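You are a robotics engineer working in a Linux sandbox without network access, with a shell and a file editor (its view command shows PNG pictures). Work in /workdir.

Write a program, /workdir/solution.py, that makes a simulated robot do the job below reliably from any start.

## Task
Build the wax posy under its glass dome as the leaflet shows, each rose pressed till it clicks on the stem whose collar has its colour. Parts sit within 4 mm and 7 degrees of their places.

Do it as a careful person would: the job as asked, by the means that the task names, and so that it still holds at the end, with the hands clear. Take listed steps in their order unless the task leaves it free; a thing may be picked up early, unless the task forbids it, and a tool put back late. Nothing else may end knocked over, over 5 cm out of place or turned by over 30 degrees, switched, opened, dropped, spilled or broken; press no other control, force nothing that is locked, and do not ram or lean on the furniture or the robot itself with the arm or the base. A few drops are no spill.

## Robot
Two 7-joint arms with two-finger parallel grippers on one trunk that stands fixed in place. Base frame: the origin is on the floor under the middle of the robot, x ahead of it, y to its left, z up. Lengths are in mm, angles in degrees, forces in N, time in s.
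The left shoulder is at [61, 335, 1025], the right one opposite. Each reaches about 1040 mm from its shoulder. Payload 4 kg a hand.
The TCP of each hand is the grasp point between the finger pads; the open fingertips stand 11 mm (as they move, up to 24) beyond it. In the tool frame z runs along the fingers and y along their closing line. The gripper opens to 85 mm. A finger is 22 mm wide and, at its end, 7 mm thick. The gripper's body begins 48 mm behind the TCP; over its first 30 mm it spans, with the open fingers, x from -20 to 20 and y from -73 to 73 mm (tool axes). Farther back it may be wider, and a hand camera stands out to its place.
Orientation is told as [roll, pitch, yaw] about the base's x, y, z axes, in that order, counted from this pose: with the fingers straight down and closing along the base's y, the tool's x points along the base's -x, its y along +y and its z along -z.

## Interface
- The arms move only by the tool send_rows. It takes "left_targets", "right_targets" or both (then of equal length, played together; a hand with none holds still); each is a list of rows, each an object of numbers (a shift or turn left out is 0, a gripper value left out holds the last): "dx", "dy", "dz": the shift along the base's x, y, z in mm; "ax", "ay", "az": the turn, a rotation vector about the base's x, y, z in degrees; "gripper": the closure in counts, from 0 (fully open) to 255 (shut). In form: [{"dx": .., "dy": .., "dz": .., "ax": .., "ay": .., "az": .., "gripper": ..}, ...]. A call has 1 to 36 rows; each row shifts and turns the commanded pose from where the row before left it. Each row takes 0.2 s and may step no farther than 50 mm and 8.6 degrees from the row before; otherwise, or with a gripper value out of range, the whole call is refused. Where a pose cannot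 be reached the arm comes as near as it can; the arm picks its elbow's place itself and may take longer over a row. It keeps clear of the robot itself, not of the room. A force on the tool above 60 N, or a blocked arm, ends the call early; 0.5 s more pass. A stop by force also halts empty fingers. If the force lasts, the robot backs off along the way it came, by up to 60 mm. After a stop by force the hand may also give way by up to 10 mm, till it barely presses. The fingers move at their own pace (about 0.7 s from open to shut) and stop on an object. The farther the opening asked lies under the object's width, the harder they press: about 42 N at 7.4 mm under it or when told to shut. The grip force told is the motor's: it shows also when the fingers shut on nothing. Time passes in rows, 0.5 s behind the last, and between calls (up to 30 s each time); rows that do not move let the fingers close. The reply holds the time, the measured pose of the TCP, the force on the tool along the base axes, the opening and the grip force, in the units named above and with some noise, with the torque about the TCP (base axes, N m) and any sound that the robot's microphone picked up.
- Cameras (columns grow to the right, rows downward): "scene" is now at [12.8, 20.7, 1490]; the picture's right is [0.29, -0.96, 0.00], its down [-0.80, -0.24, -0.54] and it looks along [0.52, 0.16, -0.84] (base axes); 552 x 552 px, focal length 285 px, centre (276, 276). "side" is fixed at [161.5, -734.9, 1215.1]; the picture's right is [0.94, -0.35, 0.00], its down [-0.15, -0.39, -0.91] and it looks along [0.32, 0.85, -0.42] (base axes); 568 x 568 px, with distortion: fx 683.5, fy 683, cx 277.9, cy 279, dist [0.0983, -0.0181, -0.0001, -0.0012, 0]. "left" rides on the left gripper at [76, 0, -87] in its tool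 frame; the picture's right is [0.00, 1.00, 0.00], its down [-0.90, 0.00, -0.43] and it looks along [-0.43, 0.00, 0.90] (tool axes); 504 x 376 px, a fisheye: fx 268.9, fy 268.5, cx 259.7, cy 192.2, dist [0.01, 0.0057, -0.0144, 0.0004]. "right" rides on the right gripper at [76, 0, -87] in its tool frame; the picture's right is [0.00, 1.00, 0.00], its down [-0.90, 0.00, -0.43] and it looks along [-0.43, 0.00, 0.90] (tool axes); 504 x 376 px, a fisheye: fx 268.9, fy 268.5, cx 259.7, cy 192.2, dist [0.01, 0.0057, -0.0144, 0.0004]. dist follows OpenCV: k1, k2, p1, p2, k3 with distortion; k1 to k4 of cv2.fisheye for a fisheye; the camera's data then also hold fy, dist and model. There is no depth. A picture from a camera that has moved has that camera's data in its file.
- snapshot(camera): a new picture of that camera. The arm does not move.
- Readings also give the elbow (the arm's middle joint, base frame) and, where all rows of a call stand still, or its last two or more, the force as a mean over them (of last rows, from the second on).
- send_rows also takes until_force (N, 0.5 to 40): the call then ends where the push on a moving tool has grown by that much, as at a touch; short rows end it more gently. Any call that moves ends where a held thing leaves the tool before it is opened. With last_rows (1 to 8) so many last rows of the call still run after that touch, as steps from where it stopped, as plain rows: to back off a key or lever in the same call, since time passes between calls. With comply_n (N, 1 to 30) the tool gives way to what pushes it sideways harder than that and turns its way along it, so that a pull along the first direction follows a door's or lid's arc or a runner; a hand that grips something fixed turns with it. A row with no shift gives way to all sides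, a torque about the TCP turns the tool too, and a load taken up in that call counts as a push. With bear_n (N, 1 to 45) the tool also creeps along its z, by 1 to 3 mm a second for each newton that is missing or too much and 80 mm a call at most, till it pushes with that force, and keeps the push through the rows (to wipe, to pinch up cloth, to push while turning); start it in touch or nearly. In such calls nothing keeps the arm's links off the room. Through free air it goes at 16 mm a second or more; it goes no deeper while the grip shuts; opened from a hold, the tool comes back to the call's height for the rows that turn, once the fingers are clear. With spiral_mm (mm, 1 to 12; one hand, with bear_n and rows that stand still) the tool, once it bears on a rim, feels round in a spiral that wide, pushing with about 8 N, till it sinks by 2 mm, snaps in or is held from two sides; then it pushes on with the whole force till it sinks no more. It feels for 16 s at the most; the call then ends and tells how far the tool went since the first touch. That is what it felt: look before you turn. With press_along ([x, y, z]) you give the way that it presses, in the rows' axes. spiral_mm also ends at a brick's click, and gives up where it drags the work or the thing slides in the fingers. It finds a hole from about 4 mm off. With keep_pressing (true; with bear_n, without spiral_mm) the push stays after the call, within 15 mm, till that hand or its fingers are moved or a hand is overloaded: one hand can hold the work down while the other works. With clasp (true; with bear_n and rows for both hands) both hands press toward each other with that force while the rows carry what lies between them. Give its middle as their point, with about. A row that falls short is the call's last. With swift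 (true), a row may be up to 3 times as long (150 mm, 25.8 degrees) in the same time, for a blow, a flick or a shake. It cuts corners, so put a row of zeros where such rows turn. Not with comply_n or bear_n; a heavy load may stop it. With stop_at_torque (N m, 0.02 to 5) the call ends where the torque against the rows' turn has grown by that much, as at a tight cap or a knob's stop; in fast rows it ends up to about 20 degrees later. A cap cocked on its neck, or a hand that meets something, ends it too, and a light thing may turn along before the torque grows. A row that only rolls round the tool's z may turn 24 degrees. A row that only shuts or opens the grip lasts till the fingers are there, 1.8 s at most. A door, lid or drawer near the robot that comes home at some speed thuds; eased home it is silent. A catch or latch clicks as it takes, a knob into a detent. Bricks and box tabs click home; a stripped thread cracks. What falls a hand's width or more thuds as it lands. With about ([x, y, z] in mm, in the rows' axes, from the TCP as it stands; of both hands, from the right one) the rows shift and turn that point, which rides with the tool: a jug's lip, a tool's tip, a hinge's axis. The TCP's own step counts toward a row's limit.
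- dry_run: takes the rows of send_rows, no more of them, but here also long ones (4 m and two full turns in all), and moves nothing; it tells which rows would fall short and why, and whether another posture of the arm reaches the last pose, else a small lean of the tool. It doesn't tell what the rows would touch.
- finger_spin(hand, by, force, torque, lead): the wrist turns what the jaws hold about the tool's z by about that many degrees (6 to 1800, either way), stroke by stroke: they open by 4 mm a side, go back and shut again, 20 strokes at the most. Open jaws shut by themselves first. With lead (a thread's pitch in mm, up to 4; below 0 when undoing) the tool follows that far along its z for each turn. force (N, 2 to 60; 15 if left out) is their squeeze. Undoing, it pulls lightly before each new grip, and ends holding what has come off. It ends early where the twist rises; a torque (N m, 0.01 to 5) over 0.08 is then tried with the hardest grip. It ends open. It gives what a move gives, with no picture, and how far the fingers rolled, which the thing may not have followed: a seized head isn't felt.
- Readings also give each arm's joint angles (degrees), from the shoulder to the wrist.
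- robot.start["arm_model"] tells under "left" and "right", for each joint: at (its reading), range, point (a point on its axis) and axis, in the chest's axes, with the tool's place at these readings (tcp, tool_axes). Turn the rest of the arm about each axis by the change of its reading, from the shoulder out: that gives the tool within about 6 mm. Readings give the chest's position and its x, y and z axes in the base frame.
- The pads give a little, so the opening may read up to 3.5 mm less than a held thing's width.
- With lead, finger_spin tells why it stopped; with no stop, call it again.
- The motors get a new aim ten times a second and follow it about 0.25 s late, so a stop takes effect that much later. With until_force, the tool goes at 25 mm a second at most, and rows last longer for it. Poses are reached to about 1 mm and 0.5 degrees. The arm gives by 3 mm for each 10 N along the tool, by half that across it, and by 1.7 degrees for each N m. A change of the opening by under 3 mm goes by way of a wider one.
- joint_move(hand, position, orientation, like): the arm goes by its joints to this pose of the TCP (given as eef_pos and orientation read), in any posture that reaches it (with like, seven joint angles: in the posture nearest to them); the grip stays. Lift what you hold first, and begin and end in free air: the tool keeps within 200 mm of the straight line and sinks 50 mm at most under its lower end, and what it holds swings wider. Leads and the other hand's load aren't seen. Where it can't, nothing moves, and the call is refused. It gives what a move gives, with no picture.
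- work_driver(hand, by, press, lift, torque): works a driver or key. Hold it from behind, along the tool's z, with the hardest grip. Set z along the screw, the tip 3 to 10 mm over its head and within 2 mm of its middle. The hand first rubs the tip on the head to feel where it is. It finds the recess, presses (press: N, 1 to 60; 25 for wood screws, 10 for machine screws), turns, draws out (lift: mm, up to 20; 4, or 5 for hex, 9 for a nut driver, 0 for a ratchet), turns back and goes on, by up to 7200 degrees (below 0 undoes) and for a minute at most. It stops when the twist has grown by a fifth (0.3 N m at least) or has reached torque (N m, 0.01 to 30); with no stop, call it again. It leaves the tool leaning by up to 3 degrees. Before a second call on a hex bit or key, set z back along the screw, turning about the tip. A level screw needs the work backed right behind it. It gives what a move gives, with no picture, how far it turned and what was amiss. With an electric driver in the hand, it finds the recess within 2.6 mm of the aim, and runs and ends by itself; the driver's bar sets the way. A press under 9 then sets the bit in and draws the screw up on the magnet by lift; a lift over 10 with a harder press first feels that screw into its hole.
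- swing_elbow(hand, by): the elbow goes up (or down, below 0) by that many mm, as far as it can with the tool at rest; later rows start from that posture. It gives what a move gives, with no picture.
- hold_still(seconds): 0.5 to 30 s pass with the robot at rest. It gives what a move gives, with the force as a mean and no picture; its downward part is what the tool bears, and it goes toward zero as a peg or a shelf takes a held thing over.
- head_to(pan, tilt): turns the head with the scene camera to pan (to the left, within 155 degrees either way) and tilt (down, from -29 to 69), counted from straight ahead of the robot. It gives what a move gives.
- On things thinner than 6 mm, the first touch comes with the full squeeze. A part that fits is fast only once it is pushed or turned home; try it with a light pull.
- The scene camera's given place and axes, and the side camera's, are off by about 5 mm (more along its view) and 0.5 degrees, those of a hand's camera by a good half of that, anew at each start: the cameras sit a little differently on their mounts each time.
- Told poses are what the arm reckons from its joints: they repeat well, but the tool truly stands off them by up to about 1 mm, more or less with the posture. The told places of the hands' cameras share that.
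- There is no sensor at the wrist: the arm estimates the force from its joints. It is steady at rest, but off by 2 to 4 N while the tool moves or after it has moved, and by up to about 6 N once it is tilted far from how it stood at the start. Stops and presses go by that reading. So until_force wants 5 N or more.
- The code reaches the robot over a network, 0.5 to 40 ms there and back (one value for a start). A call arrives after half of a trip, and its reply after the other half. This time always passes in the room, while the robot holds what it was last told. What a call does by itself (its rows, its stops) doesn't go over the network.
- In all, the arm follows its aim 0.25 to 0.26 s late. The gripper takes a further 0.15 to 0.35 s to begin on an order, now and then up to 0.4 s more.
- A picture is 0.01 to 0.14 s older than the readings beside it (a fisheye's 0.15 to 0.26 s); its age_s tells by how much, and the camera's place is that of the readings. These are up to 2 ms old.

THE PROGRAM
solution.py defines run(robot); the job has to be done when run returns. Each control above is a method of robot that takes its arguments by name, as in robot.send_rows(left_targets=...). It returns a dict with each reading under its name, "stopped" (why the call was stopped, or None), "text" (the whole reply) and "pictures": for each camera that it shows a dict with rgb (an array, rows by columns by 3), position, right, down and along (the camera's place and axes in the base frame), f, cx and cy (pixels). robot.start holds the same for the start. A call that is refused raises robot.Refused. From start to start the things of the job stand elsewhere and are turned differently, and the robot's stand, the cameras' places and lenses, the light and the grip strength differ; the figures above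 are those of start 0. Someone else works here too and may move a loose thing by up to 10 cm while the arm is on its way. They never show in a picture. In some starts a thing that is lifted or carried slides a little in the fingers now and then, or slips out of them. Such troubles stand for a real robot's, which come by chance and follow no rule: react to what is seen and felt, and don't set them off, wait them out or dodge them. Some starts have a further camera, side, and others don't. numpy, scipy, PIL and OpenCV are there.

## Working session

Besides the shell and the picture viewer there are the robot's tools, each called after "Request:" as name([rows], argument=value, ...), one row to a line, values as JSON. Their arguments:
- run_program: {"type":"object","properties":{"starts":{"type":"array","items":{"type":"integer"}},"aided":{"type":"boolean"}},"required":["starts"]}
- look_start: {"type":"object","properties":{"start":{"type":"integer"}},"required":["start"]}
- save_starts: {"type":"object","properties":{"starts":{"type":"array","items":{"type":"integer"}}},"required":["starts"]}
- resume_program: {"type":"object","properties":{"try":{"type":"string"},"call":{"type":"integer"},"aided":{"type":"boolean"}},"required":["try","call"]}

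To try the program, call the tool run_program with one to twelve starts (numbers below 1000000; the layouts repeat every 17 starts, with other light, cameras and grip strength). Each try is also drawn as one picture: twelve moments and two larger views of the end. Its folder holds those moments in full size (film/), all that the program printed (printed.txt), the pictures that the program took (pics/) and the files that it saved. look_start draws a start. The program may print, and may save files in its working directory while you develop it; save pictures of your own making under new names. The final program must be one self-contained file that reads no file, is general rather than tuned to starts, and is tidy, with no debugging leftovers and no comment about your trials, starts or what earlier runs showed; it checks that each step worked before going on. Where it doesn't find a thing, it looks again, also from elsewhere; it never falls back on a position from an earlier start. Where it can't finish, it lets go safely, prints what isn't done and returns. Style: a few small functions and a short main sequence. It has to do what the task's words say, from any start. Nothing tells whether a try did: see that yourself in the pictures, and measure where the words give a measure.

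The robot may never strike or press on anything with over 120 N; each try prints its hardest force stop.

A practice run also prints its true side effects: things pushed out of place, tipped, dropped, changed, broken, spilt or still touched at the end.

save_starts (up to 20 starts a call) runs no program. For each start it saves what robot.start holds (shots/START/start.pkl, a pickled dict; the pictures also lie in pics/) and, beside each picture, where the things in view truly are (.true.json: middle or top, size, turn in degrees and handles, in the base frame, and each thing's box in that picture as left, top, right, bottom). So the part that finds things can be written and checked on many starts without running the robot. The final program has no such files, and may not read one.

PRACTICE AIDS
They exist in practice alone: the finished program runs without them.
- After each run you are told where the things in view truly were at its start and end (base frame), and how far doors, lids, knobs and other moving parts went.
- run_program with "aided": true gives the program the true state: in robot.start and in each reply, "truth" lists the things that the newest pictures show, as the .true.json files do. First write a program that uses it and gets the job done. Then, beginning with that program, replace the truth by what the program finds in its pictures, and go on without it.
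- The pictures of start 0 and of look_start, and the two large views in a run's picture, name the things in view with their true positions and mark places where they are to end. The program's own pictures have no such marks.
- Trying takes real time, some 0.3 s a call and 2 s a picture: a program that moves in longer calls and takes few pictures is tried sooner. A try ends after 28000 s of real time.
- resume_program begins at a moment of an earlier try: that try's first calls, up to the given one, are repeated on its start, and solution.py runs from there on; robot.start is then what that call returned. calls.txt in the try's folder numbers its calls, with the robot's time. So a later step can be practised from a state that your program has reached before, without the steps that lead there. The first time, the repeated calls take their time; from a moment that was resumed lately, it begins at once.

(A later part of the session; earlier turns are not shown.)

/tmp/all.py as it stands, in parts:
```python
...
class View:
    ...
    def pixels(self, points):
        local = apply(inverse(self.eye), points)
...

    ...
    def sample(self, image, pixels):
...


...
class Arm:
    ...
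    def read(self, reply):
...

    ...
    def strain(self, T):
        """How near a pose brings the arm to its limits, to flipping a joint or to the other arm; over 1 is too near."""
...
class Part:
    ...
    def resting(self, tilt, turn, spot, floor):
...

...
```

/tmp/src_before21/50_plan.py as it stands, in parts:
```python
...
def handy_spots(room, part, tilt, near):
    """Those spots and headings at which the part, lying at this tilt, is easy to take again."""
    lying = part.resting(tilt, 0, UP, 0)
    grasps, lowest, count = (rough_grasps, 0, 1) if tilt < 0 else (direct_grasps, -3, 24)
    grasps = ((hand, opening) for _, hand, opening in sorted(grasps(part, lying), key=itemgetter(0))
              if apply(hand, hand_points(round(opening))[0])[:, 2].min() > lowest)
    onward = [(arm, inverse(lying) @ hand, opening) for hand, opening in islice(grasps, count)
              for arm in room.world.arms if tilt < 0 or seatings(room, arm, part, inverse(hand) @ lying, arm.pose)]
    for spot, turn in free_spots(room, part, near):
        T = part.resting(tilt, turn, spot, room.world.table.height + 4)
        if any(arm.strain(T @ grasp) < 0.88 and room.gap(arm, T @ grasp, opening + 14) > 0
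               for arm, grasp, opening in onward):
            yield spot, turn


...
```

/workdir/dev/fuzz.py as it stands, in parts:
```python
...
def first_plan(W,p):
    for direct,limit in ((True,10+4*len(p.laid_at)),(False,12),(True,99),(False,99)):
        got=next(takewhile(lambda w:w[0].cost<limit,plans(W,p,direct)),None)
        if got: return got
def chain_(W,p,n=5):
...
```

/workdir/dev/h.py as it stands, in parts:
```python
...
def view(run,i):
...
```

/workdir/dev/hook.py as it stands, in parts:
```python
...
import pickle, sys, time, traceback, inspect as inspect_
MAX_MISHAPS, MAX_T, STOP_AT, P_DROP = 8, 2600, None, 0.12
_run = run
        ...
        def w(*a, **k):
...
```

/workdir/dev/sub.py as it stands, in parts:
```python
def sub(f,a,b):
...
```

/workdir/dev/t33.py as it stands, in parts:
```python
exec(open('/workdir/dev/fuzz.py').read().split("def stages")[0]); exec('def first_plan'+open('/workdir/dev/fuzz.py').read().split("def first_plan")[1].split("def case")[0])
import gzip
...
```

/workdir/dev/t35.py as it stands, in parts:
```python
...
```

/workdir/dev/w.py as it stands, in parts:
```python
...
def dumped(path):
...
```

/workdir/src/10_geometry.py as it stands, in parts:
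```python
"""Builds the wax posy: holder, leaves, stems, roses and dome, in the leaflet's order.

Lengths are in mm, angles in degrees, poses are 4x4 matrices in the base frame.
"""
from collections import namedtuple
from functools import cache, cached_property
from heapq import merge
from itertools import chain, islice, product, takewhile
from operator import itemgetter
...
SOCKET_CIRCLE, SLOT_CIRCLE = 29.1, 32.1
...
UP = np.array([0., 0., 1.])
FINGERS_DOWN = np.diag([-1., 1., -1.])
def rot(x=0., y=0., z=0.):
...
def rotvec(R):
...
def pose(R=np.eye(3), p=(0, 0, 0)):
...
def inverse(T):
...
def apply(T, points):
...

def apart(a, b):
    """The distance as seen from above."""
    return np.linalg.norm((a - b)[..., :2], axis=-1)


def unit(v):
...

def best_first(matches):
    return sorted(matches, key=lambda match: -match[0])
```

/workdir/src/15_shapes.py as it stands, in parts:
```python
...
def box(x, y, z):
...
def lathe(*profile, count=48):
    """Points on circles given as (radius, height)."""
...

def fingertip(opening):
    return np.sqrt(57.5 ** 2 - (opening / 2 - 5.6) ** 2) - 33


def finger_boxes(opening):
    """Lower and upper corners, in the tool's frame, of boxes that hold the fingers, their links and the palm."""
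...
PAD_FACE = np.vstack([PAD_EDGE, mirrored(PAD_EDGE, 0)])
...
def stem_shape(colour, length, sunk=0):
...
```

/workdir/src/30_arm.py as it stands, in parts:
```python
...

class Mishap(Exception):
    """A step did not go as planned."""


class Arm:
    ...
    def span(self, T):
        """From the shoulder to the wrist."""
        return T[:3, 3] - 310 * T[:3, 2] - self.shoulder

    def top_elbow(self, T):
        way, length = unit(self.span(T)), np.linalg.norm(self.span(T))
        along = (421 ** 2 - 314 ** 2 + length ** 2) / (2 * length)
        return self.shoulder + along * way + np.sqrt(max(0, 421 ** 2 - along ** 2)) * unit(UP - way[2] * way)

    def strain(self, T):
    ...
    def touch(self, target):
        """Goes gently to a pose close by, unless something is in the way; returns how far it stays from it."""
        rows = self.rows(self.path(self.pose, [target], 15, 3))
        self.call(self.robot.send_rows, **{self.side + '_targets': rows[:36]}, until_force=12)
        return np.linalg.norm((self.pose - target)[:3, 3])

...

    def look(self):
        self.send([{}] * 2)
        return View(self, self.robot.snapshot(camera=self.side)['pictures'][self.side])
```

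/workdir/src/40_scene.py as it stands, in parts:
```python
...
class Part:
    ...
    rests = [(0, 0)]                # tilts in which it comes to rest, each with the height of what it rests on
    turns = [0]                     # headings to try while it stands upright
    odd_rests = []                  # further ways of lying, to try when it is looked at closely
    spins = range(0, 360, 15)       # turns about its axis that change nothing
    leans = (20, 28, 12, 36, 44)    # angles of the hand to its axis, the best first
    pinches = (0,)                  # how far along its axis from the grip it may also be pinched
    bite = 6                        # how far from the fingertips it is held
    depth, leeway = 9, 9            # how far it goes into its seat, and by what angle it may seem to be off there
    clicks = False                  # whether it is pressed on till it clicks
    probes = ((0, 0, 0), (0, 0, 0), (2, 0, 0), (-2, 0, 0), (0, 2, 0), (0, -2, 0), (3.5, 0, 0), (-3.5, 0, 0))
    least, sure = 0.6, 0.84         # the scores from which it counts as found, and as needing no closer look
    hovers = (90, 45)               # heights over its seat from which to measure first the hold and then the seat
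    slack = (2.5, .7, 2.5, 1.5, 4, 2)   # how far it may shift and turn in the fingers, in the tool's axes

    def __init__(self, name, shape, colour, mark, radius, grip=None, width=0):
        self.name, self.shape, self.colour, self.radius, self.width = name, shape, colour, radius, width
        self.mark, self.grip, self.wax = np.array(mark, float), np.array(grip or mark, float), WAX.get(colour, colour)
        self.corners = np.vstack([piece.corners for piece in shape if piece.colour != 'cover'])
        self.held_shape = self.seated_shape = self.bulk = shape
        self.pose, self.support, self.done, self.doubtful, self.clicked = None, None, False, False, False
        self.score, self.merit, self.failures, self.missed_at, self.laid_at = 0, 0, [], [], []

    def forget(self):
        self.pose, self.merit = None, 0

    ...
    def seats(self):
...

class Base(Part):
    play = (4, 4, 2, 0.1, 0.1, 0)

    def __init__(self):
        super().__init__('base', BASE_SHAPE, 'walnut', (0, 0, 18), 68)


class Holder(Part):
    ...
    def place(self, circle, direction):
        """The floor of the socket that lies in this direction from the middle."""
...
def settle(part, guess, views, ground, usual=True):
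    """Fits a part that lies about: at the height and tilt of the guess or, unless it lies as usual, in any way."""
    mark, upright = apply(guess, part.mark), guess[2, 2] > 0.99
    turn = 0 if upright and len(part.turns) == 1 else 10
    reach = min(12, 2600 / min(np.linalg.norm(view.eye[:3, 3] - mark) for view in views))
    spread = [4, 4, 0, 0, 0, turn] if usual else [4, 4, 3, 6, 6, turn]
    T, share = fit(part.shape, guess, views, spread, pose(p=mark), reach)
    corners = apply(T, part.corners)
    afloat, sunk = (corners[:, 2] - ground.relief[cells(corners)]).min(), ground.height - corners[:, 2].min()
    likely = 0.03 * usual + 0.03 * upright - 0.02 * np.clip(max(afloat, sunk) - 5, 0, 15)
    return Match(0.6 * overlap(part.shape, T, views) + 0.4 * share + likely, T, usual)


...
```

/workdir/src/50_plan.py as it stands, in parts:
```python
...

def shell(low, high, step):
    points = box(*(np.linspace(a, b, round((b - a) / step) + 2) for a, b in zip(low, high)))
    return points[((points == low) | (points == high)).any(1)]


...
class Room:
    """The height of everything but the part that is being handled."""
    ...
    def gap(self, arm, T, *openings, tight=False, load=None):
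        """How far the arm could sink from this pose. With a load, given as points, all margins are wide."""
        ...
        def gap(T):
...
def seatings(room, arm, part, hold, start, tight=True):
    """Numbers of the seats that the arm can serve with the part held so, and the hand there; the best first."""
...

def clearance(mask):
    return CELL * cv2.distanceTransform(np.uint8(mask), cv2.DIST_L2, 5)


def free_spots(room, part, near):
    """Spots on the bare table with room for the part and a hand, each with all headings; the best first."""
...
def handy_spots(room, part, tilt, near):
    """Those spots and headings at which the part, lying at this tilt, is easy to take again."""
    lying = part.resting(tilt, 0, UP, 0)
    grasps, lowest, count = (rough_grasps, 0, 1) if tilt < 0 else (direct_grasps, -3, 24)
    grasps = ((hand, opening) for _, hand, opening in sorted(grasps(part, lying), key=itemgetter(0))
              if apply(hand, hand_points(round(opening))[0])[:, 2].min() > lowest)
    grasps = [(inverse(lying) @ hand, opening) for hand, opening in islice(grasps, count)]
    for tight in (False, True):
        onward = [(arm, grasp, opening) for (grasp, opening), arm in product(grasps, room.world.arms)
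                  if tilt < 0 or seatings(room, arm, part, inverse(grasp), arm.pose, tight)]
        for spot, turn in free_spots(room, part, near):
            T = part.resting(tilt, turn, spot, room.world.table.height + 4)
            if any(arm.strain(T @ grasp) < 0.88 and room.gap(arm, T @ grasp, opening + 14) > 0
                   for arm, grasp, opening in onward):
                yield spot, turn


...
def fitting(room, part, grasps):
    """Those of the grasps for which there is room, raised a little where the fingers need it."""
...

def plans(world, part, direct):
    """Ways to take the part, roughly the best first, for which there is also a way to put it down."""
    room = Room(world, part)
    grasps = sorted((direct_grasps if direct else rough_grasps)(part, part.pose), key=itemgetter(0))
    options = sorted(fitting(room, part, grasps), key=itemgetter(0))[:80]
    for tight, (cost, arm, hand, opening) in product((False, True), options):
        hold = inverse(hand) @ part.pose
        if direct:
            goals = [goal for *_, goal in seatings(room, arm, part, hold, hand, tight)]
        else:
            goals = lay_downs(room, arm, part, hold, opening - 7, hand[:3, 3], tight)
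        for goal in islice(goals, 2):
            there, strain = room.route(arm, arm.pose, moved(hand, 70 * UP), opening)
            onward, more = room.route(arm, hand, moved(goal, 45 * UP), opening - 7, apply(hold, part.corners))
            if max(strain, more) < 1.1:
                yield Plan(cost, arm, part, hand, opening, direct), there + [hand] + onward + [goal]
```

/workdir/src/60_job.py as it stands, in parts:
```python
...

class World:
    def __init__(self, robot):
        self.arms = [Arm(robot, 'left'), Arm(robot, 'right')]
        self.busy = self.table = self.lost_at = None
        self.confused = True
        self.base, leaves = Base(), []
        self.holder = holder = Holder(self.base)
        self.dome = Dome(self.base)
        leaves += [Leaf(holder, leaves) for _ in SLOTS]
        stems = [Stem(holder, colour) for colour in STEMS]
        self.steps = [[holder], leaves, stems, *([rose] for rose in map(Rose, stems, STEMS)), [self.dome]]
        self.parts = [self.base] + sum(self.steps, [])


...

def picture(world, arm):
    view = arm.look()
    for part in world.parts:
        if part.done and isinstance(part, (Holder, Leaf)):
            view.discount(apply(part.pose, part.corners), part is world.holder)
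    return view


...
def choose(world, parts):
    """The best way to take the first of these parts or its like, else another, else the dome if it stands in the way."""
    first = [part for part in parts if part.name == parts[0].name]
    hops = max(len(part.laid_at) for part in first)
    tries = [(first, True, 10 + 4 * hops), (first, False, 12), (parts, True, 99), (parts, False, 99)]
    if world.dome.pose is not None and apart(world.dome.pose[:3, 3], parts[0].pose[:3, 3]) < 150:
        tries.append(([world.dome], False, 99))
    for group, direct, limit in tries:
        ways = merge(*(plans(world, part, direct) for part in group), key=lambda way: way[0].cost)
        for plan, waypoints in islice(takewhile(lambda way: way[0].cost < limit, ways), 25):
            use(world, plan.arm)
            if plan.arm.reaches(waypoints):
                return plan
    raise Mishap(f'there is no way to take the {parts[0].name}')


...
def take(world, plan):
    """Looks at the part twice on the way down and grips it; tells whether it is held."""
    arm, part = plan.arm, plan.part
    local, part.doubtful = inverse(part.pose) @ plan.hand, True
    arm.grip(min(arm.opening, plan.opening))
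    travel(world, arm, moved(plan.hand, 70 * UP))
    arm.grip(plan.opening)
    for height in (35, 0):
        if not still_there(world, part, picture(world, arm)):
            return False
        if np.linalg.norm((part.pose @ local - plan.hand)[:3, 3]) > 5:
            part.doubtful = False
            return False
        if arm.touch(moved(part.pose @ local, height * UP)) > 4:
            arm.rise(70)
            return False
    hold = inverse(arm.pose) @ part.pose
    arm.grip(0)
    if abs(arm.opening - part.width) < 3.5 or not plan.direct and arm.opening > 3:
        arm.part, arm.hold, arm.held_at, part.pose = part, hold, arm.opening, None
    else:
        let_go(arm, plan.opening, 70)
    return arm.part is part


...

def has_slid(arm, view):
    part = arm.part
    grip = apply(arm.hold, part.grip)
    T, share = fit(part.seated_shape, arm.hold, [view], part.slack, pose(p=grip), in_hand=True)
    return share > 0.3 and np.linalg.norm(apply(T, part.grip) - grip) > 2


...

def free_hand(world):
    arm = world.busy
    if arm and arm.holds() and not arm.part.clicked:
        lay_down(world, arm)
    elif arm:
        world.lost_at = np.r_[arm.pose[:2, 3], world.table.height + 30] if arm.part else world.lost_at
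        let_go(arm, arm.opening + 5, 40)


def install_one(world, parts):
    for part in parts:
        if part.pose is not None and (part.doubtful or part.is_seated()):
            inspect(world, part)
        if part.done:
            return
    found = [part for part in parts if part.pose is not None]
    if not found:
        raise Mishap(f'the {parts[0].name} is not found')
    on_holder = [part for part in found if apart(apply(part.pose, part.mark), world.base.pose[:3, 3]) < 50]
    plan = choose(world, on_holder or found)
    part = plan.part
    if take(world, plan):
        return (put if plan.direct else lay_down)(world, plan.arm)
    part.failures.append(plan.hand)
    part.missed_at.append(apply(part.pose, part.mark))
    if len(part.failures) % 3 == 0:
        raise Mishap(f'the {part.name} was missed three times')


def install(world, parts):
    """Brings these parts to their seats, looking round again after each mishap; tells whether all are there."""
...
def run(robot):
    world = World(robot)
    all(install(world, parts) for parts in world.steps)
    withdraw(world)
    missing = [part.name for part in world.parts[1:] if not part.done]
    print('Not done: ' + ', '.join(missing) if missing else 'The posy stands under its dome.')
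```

```bash
cd /workdir; cat > /tmp/e.py <<'P'
exec(open('/workdir/dev/sub.py').read())
sub('src/50_plan.py','''    grasps = [(inverse(lying) @ hand, opening) for hand, opening in islice(grasps, count)]
    for tight in (False, True):
        onward = [(arm, grasp, opening) for (grasp, opening), arm in product(grasps, room.world.arms)
                  if tilt < 0 or seatings(room, arm, part, inverse(grasp), arm.pose, tight)]
        for spot, turn in free_spots(room, part, near):
            T = part.resting(tilt, turn, spot, room.world.table.height + 4)
            if any(arm.strain(T @ grasp) < 0.88 and room.gap(arm, T @ grasp, opening + 14) > 0
                   for arm, grasp, opening in onward):
                yield spot, turn
''','''    onward = [(arm, inverse(lying) @ hand, opening) for hand, opening in islice(grasps, count)
              for arm in room.world.arms if tilt < 0 or seatings(room, arm, part, inverse(hand) @ lying, arm.pose)]
    for spot, turn in free_spots(room, part, near):
        T = part.resting(tilt, turn, spot, room.world.table.height + 4)
        if any(arm.strain(T @ grasp) < 0.88 and room.gap(arm, T @ grasp, opening + 14) > 0
               for arm, grasp, opening in onward):
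            yield spot, turn
''')
sub('src/50_plan.py','''def plans(world, part, direct):
    """Ways to take the part, roughly the best first, for which there is also a way to put it down."""
    room = Room(world, part)
    grasps = sorted((direct_grasps if direct else rough_grasps)(part, part.pose), key=itemgetter(0))
    options = sorted(fitting(room, part, grasps), key=itemgetter(0))[:80]
''','''def plans(world, part, direct, limit):
    """Ways to take the part for less than a limit of cost, roughly the best first, each with a way to put it down."""
    room = Room(world, part)
    grasps = (direct_grasps if direct else rough_grasps)(part, part.pose)
    options = sorted((option for option in fitting(room, part, grasps) if option[0] < limit), key=itemgetter(0))[:80]
''')
sub('src/60_job.py','''        ways = merge(*(plans(world, part, direct) for part in group), key=lambda way: way[0].cost)
        for plan, waypoints in islice(takewhile(lambda way: way[0].cost < limit, ways), 25):
''','''        ways = merge(*(plans(world, part, direct, limit) for part in group), key=lambda way: way[0].cost)
        for plan, waypoints in islice(ways, 25):
''')
sub('src/10_geometry.py','islice, product, takewhile','islice, product')
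sub('dev/fuzz.py','next(takewhile(lambda w:w[0].cost<limit,plans(W,p,direct)),None)','next(plans(W,p,direct,limit),None)')
P
python3 /tmp/e.py; sh dev/build.sh; cat > dev/t38.py <<'P'
exec(open('/workdir/dev/fuzz.py').read().split("if __name__")[0])
for n in (8,9,10,12,14):
    W=dumped('025_start33/choose%d.pkl'%n); p=W.parts[5]; t0=time.time(); print(n,chain_(W,p),'%.0fs'%(time.time()-t0),flush=True)
P
python3 dev/t38.py; (python3 dev/fuzz.py 200 250 > /tmp/f1.txt &  python3 dev/fuzz.py 250 300 > /tmp/f2.txt; wait) ; cat /tmp/f1.txt /tmp/f2.txt | awk '{n=gsub(/[lr]R[0-9]/,"&"); c[n]++; if (n>1 || /NONE|LOOP/) print} END{for(k in c) print k,c[k]}'
```

```text
1638 solution.py
8 ['rR2', 'ld7'] 5s
9 ['ld10'] 0s
10 ['lR7', 'ld9'] 5s
12 ['ld9'] 0s
14 ['ld8'] 0s
205 023_start38 3 leaf -115 [ 565. -130.  744.] lR35 lR21 lR18 ld4 31s
206 023_start38 3 leaf -115 [ 339. -224.  744.] rR21 rR3 rd3 23s
207 021_start11 2 leaf -115 [ 592. -135.  743.] rR22 rR18 lR3 ld10 34s
211 021_start15 3 leaf -115 [305. -78. 752.] lR23 lR18 ld2 30s
217 023_start43 9 leaf -115 [430.  64. 743.] lR21 lR17 ld2 23s
220 023_start44 8 leaf -115 [462. 373. 744.] lR24 lR2 ld7 13s
231 021_start15 14 pink rose 180 [306. -71. 760.] rR7 rR2 rd2 5s
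235 023_start42 5 leaf -115 [403. 108. 743.] lR23 rR21 rR3 ld5 38s
242 023_start43 9 leaf -115 [603. 135. 743.] lR29 lR19 ld3 16s
252 023_start46 6 leaf -115 [323.  26. 744.] rR21 rR18 rd4 19s
256 023_start36 7 leaf -115 [431.  28. 743.] rR22 lR19 ld3 27s
268 023_start42 3 leaf -115 [332.  85. 743.] lR23 lR18 ld3 33s
275 021_start16 4 leaf -115 [520. -49. 744.] lR26 lR21 lR17 ld5 33s
276 023_start40 6 leaf -115 [ 325. -108.  754.] rR23 rR18 rd2 24s
277 021_start11 4 leaf -115 [407. 204. 743.] rR19 lR3 ld3 19s
285 023_start43 9 leaf -115 [493. 162. 743.] rR24 rR18 rR0 rd6 29s
288 021_start16 6 leaf -115 [407. 132. 744.] lR22 lR17 ld3 25s
299 023_start44 13 yellow rose 180 [492. -93. 761.] rR8 rR2 ld3 8s
0 18
1 64
2 13
3 5
```

```bash
cd /workdir; grep -l Traceback runs/02*/trace.txt; awk 'length>120{print FILENAME":"FNR": "length": "$0}' src/*.py
```

```text
src/30_arm.py:70: 125:             count = np.ceil(max(least, np.linalg.norm((there - here)[:3]) / step, np.linalg.norm((there - here)[3:]) / turn))
src/30_arm.py:71: 130:             poses += [pose(rot(*c[4:]) @ rot(z=c[3]) @ FINGERS_DOWN, c[:3]) for c in np.linspace(here, there, int(count) + 1)[1:]]
src/30_arm.py:76: 123:         changes = [np.r_[b[:3, 3] - a[:3, 3], rotvec(b[:3, :3] @ a[:3, :3].T)] for a, b in zip([self.pose] + poses, poses)]
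src/30_arm.py:103: 136:             if np.linalg.norm(self.pose[:3, 3] - target[:3, 3]) > 9 or np.linalg.norm(rotvec(self.pose[:3, :3].T @ target[:3, :3])) > 4:
src/40_scene.py:39: 123:         return [(tilt, pose(rot(x=-tilt) @ rot(z=spin))) for tilt, floor in self.rests if not floor for spin in self.spins]
src/40_scene.py:46: 122:                    and np.linalg.norm(rotvec((inverse(seat) @ self.pose)[:3, :3])) < self.leeway for seat in self.seats())
src/40_scene.py:113: 121:         self.held_shape, self.seated_shape = stem_shape(colour, self.length), stem_shape(colour, self.length, self.depth)
src/40_scene.py:117: 122:         return [self.support.place(0, 0) if self.direction is None else self.support.place(SOCKET_CIRCLE, self.direction)]
src/40_scene.py:184: 121:         inner, outer = (view.sample(view.masks[part.colour], pixels[:, None] + size[:, None, None] * ring[:, :2]).mean(1)
src/45_map.py:79: 125:         top = cv2.fillConvexPoly(np.zeros_like(self.bare, np.uint8), cv2.convexHull(cv2.findNonZero(np.uint8(self.bare))), 1)
src/50_plan.py:26: 121:     finger = np.vstack([*(PAD_FACE + [0, y + depth, z] for depth in (0, 3.3, 6.6)), shell(*finger_boxes(opening)[1], 5)])
src/50_plan.py:70: 121:         between = box((-9, 0, 9), np.linspace(-opening / 2, opening / 2, 15), fingertip(opening) - np.array([8, 20, 32]))
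src/50_plan.py:122: 123:     corners, ups = apply(T, part.corners), np.array([T[:3, :3] @ lying[2, :3] for tilt, lying in part.lyings if tilt >= 0])
src/60_job.py:100: 121:     """Notes where the views show the part within reach of a centre, if that beats its best match; tells if it's sure."""
src/60_job.py:165: 121:     """The best way to take the first of these parts or its like, else another, else the dome if it stands in the way."""
```

```bash
cd /workdir; cat > /tmp/e.py <<'P'
exec(open('/workdir/dev/sub.py').read())
g='src/10_geometry.py'
sub(g,'''"""Builds the wax posy: holder, leaves, stems, roses and dome, in the leaflet's order.

Lengths''','''"""Builds the wax posy: holder, leaves, stems, roses and dome, in the leaflet's order.

The hands' cameras map the table and find each part by fitting its shape to the pictures. A part is gripped so that it
can go straight to its seat, or else is first laid down where that is possible. Over the seat both the hold and the
seat are measured, the part is felt home, and a last picture checks it. After any mishap all is looked at anew.

Lengths''')
sub(g,'''def apart(a, b):
''','''def shift_between(a, b):
    return np.linalg.norm((a - b)[:3, 3])


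def turn_between(a, b):
    return np.linalg.norm(rotvec(a[:3, :3].T @ b[:3, :3]))


def apart(a, b):
''')
sub(g,'''def best_first(matches):
''','''def best_first(matches):
    """Sorts tuples by the score that each begins with."""
''')
sub('src/15_shapes.py','''def fingertip(opening):
''','''def fingertip(opening):
    """How far the fingertips stand beyond the TCP."""
''')
a='src/30_arm.py'
sub(a,'''class Mishap(Exception):''','''UPPER_ARM, LOWER_ARM, WRIST_TO_TCP = 421, 314, 310


class Mishap(Exception):''')
sub(a,'- 310 * T[:3, 2]','- WRIST_TO_TCP * T[:3, 2]')
sub(a,'''        way, length = unit(self.span(T)), np.linalg.norm(self.span(T))
        along = (421 ** 2 - 314 ** 2 + length ** 2) / (2 * length)
        return self.shoulder + along * way + np.sqrt(max(0, 421 ** 2 - along ** 2)) * unit(UP - way[2] * way)
''','''        """The highest place that the elbow can have with the hand at this pose."""
        way, length = unit(self.span(T)), np.linalg.norm(self.span(T))
        along = (UPPER_ARM ** 2 - LOWER_ARM ** 2 + length ** 2) / (2 * length)
        return self.shoulder + along * way + np.sqrt(max(0, UPPER_ARM ** 2 - along ** 2)) * unit(UP - way[2] * way)
''')
sub(a,'''            count = np.ceil(max(least, np.linalg.norm((there - here)[:3]) / step, np.linalg.norm((there - here)[3:]) / turn))
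            poses += [pose(rot(*c[4:]) @ rot(z=c[3]) @ FINGERS_DOWN, c[:3]) for c in np.linspace(here, there, int(count) + 1)[1:]]
''','''            count = int(np.ceil(max(least, *np.linalg.norm((there - here).reshape(2, 3), axis=1) / [step, turn])))
            poses += [pose(rot(*course[4:]) @ rot(z=course[3]) @ FINGERS_DOWN, course[:3])
                      for course in np.linspace(here, there, count + 1)[1:]]
''')
sub(a,'''        changes = [np.r_[b[:3, 3] - a[:3, 3], rotvec(b[:3, :3] @ a[:3, :3].T)] for a, b in zip([self.pose] + poses, poses)]
''','''        changes = [np.r_[b[:3, 3] - a[:3, 3], rotvec(b[:3, :3] @ a[:3, :3].T)]
                   for a, b in zip([self.pose] + poses, poses)]
''')
sub(a,'''            if np.linalg.norm(self.pose[:3, 3] - target[:3, 3]) > 9 or np.linalg.norm(rotvec(self.pose[:3, :3].T @ target[:3, :3])) > 4:
''','''            if shift_between(self.pose, target) > 9 or turn_between(self.pose, target) > 4:
''')
sub(a,'return np.linalg.norm((self.pose - target)[:3, 3])','return shift_between(self.pose, target)')
sub(a,'''    def look(self):
''','''    def look(self):
        """Takes a picture once the arm has come to rest."""
''')
s='src/40_scene.py'
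sub(s,'''        return [(tilt, pose(rot(x=-tilt) @ rot(z=spin))) for tilt, floor in self.rests if not floor for spin in self.spins]
''','''        """The tilts and orientations in which the part can lie on the bare table."""
        tilts = [tilt for tilt, floor in self.rests if not floor]
        return [(tilt, pose(rot(x=-tilt) @ rot(z=spin))) for tilt, spin in product(tilts, self.spins)]
''')
sub(s,'''                   and np.linalg.norm(rotvec((inverse(seat) @ self.pose)[:3, :3])) < self.leeway for seat in self.seats())
''','''                   and turn_between(seat, self.pose) < self.leeway for seat in self.seats())
''')
sub(s,'''        self.held_shape, self.seated_shape = stem_shape(colour, self.length), stem_shape(colour, self.length, self.depth)
''','''        self.held_shape = stem_shape(colour, self.length)
        self.seated_shape = stem_shape(colour, self.length, self.depth)
''')
sub(s,'''        return [self.support.place(0, 0) if self.direction is None else self.support.place(SOCKET_CIRCLE, self.direction)]
''','''        return [self.support.place(0 if self.direction is None else SOCKET_CIRCLE, self.direction or 0)]
''')
sub(s,'''        inner, outer = (view.sample(view.masks[part.colour], pixels[:, None] + size[:, None, None] * ring[:, :2]).mean(1)
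                        for ring in (lathe((0.3, 0), (0.7, 0), count=8), lathe((1.6, 0), count=16)))
''','''        rings = (pixels[:, None] + size[:, None, None] * ring[:, :2]
                 for ring in (lathe((0.3, 0), (0.7, 0), count=8), lathe((1.6, 0), count=16)))
        inner, outer = (view.sample(view.masks[part.colour], ring).mean(1) for ring in rings)
''')
sub(s,'''    slack = (2.5, .7, 2.5, 1.5, 4, 2)   # how far it may shift and turn in the fingers, in the tool's axes
''','''    slack = (2.5, .7, 2.5, 1.5, 4, 2)   # how far it may shift and turn in the fingers, in the tool's axes
    play = (4, 4, 2, 0.1, 0.1, 0)       # how far it may shift and turn in its seat, in its own axes
    # where to try it in turn: so far ahead of its seat, aside of it and twisted
    probes = ((0, 0, 0), (0, 0, 0), (2, 0, 0), (-2, 0, 0), (0, 2, 0), (0, -2, 0), (3.5, 0, 0), (-3.5, 0, 0))
''')
sub(s,'''    clicks = False                  # whether it is pressed on till it clicks
    probes = ((0, 0, 0), (0, 0, 0), (2, 0, 0), (-2, 0, 0), (0, 2, 0), (0, -2, 0), (3.5, 0, 0), (-3.5, 0, 0))
''','''    clicks = False                  # whether it is pressed on till it clicks
''')
sub(s,'''class Base(Part):
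    play = (4, 4, 2, 0.1, 0.1, 0)

''','''class Base(Part):
''')
sub('src/45_map.py','''        top = cv2.fillConvexPoly(np.zeros_like(self.bare, np.uint8), cv2.convexHull(cv2.findNonZero(np.uint8(self.bare))), 1)
''','''        top = cv2.fillConvexPoly(np.uint8(self.bare), cv2.convexHull(cv2.findNonZero(np.uint8(self.bare))), 1)
''')
p='src/50_plan.py'
sub(p,'''    finger = np.vstack([*(PAD_FACE + [0, y + depth, z] for depth in (0, 3.3, 6.6)), shell(*finger_boxes(opening)[1], 5)])
''','''    pads = [PAD_FACE + [0, y + depth, z] for depth in (0, 3.3, 6.6)]
    finger = np.vstack([*pads, shell(*finger_boxes(opening)[1], 5)])
''')
sub(p,'''        between = box((-9, 0, 9), np.linspace(-opening / 2, opening / 2, 15), fingertip(opening) - np.array([8, 20, 32]))
        between = apply(T, between)
''','''        depths = fingertip(opening) - np.array([8, 20, 32])
        between = apply(T, box((-9, 0, 9), np.linspace(-opening / 2, opening / 2, 15), depths))
''')
sub(p,'''    corners, ups = apply(T, part.corners), np.array([T[:3, :3] @ lying[2, :3] for tilt, lying in part.lyings if tilt >= 0])
''','''    corners = apply(T, part.corners)
    ups = np.array([T[:3, :3] @ lying[2, :3] for tilt, lying in part.lyings if tilt >= 0])
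''')
sub(p,'''def shell(low, high, step):
''','''def shell(low, high, step):
    """Points on the faces of a box."""
''')
sub(p,'''def clearance(mask):
''','''def clearance(mask):
    """For each cell of the grid, how far it lies within the mask."""
''')
j='src/60_job.py'
sub(j,'''    """Notes where the views show the part within reach of a centre, if that beats its best match; tells if it's sure."""''','''    """Notes where the views show the part near a centre, if that beats its best match; tells whether that is sure."""''')
sub(j,'''    """The best way to take the first of these parts or its like, else another, else the dome if it stands in the way."""''','''    """The best way to take the first of these parts or its like, else another, else the dome if it is in the way."""''')
sub(j,'if np.linalg.norm((part.pose @ local - plan.hand)[:3, 3]) > 5:','if shift_between(part.pose @ local, plan.hand) > 5:')
sub(j,'''class World:
''','''class World:
    """The arms, the map of the table and the parts, grouped into the leaflet's steps."""

''')
sub(j,'''def picture(world, arm):
''','''def picture(world, arm):
    """A picture in which the green of the seated holder and leaves is not taken for a loose part's."""
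''')
sub(j,'''def has_slid(arm, view):
''','''def has_slid(arm, view):
    """Whether the part has been pushed up between the fingers instead of going in."""
''')
sub(j,'''def free_hand(world):
''','''def free_hand(world):
    """Lays down what the busy hand holds, or else notes where it lost its part, and lifts the hand."""
''')
sub(j,'''def install_one(world, parts):
''','''def install_one(world, parts):
    """Takes one of these parts and puts it in its seat or, if it cannot be held for that, on a better spot."""
''')
sub(j,'''    all(install(world, parts) for parts in world.steps)
''','''    for parts in world.steps:
        if not install(world, parts):
            break
''')
P
python3 /tmp/e.py; awk 'length>120{print FILENAME":"FNR": "length": "$0}' src/*.py; sed -i 's/8, 2600, None, 0.12/8, 2600, None, 0.0/' dev/hook.py; sh dev/build.sh; python3 dev/t38.py; python3 dev/t35.py; sed -n 1,25p src/40_scene.py
```

```text
1675 solution.py
8 ['rR2', 'ld7'] 5s
9 ['ld10'] 0s
10 ['lR7', 'ld9'] 5s
12 ['ld9'] 0s
14 ['ld8'] 0s
025_start26 pink rose truth [560.0, 33.0, 807.0] 168 -54.0 found None 0s
025_start41 white rose truth [523.0, 195.0, 757.0] 180 -144.0 found (array([522.48, 194.01, 756.52]), 180, 159, np.float64(0.73)) 5s
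025_start41 white rose truth [523.0, 195.0, 757.0] 180 -144.0 found (array([513.09, 192.34, 764.51]), 95, -173, np.float64(0.61)) 2s
# ---------------------------------------------------------------- the parts, and finding them

class Part:
    """A piece of the kit. It is found by the patch of its colour that lies round its mark, and held at its grip."""
    rests = [(0, 0)]                # tilts in which it comes to rest, each with the height of what it rests on
    turns = [0]                     # headings to try while it stands upright
    odd_rests = []                  # further ways of lying, to try when it is looked at closely
    spins = range(0, 360, 15)       # turns about its axis that change nothing
    leans = (20, 28, 12, 36, 44)    # angles of the hand to its axis, the best first
    pinches = (0,)                  # how far along its axis from the grip it may also be pinched
    bite = 6                        # how far from the fingertips it is held
    depth, leeway = 9, 9            # how far it goes into its seat, and by what angle it may seem to be off there
    clicks = False                  # whether it is pressed on till it clicks
    least, sure = 0.6, 0.84         # the scores from which it counts as found, and as needing no closer look
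    hovers = (90, 45)               # heights over its seat from which to measure first the hold and then the seat
    slack = (2.5, .7, 2.5, 1.5, 4, 2)   # how far it may shift and turn in the fingers, in the tool's axes
    play = (4, 4, 2, 0.1, 0.1, 0)       # how far it may shift and turn in its seat, in its own axes
    # where to try it in turn: so far ahead of its seat, aside of it and twisted
    probes = ((0, 0, 0), (0, 0, 0), (2, 0, 0), (-2, 0, 0), (0, 2, 0), (0, -2, 0), (3.5, 0, 0), (-3.5, 0, 0))

    def __init__(self, name, shape, colour, mark, radius, grip=None, width=0):
        self.name, self.shape, self.colour, self.radius, self.width = name, shape, colour, radius, width
        self.mark, self.grip, self.wax = np.array(mark, float), np.array(grip or mark, float), WAX.get(colour, colour)
        self.corners = np.vstack([piece.corners for piece in shape if piece.colour != 'cover'])
        self.held_shape = self.seated_shape = self.bulk = shape
```

```bash
cd /workdir; python3 -c "
import random; random.seed(5)
L=[random.randrange(10,58000)*17+k%17 for k in range(136)]
for i in range(0,132,12): print(L[i:i+12])
" | tee dev/numbers.txt
```

```text
[694144, 284751, 826593, 399605, 886095, 769408, 937709, 824490, 726605, 590691, 32480, 936422]
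[518937, 864684, 277641, 723212, 57952, 174913, 126294, 414377, 522753, 967712, 274878, 424377]
[605972, 113772, 639600, 277960, 14784, 814788, 241634, 454900, 311557, 203030, 966603, 853265]
[434046, 177976, 849035, 888272, 80314, 154775, 688610, 688084, 495764, 141332, 147504, 2155]
[971020, 6101, 233528, 862036, 240228, 184945, 972131, 185644, 322478, 349611, 221755, 600924]
[976268, 755354, 697300, 228322, 202568, 769621, 219519, 427124, 333047, 24192, 402562, 462420]
[185066, 162491, 294089, 72733, 369894, 335912, 910853, 672106, 653203, 3940, 664170, 755478]
[788612, 376618, 73713, 345493, 396069, 912088, 341161, 535778, 776057, 351993, 206032, 536309]
[526637, 785259, 196397, 63679, 285598, 25652, 835516, 398617, 941462, 450588, 20302, 611886]
[877801, 466793, 408144, 419484, 644701, 937408, 10280, 504675, 52238, 788696, 201738, 695045]
[219114, 132772, 842132, 274333, 913177, 515123, 383850, 571140, 395446, 584742, 279695, 864275]
```

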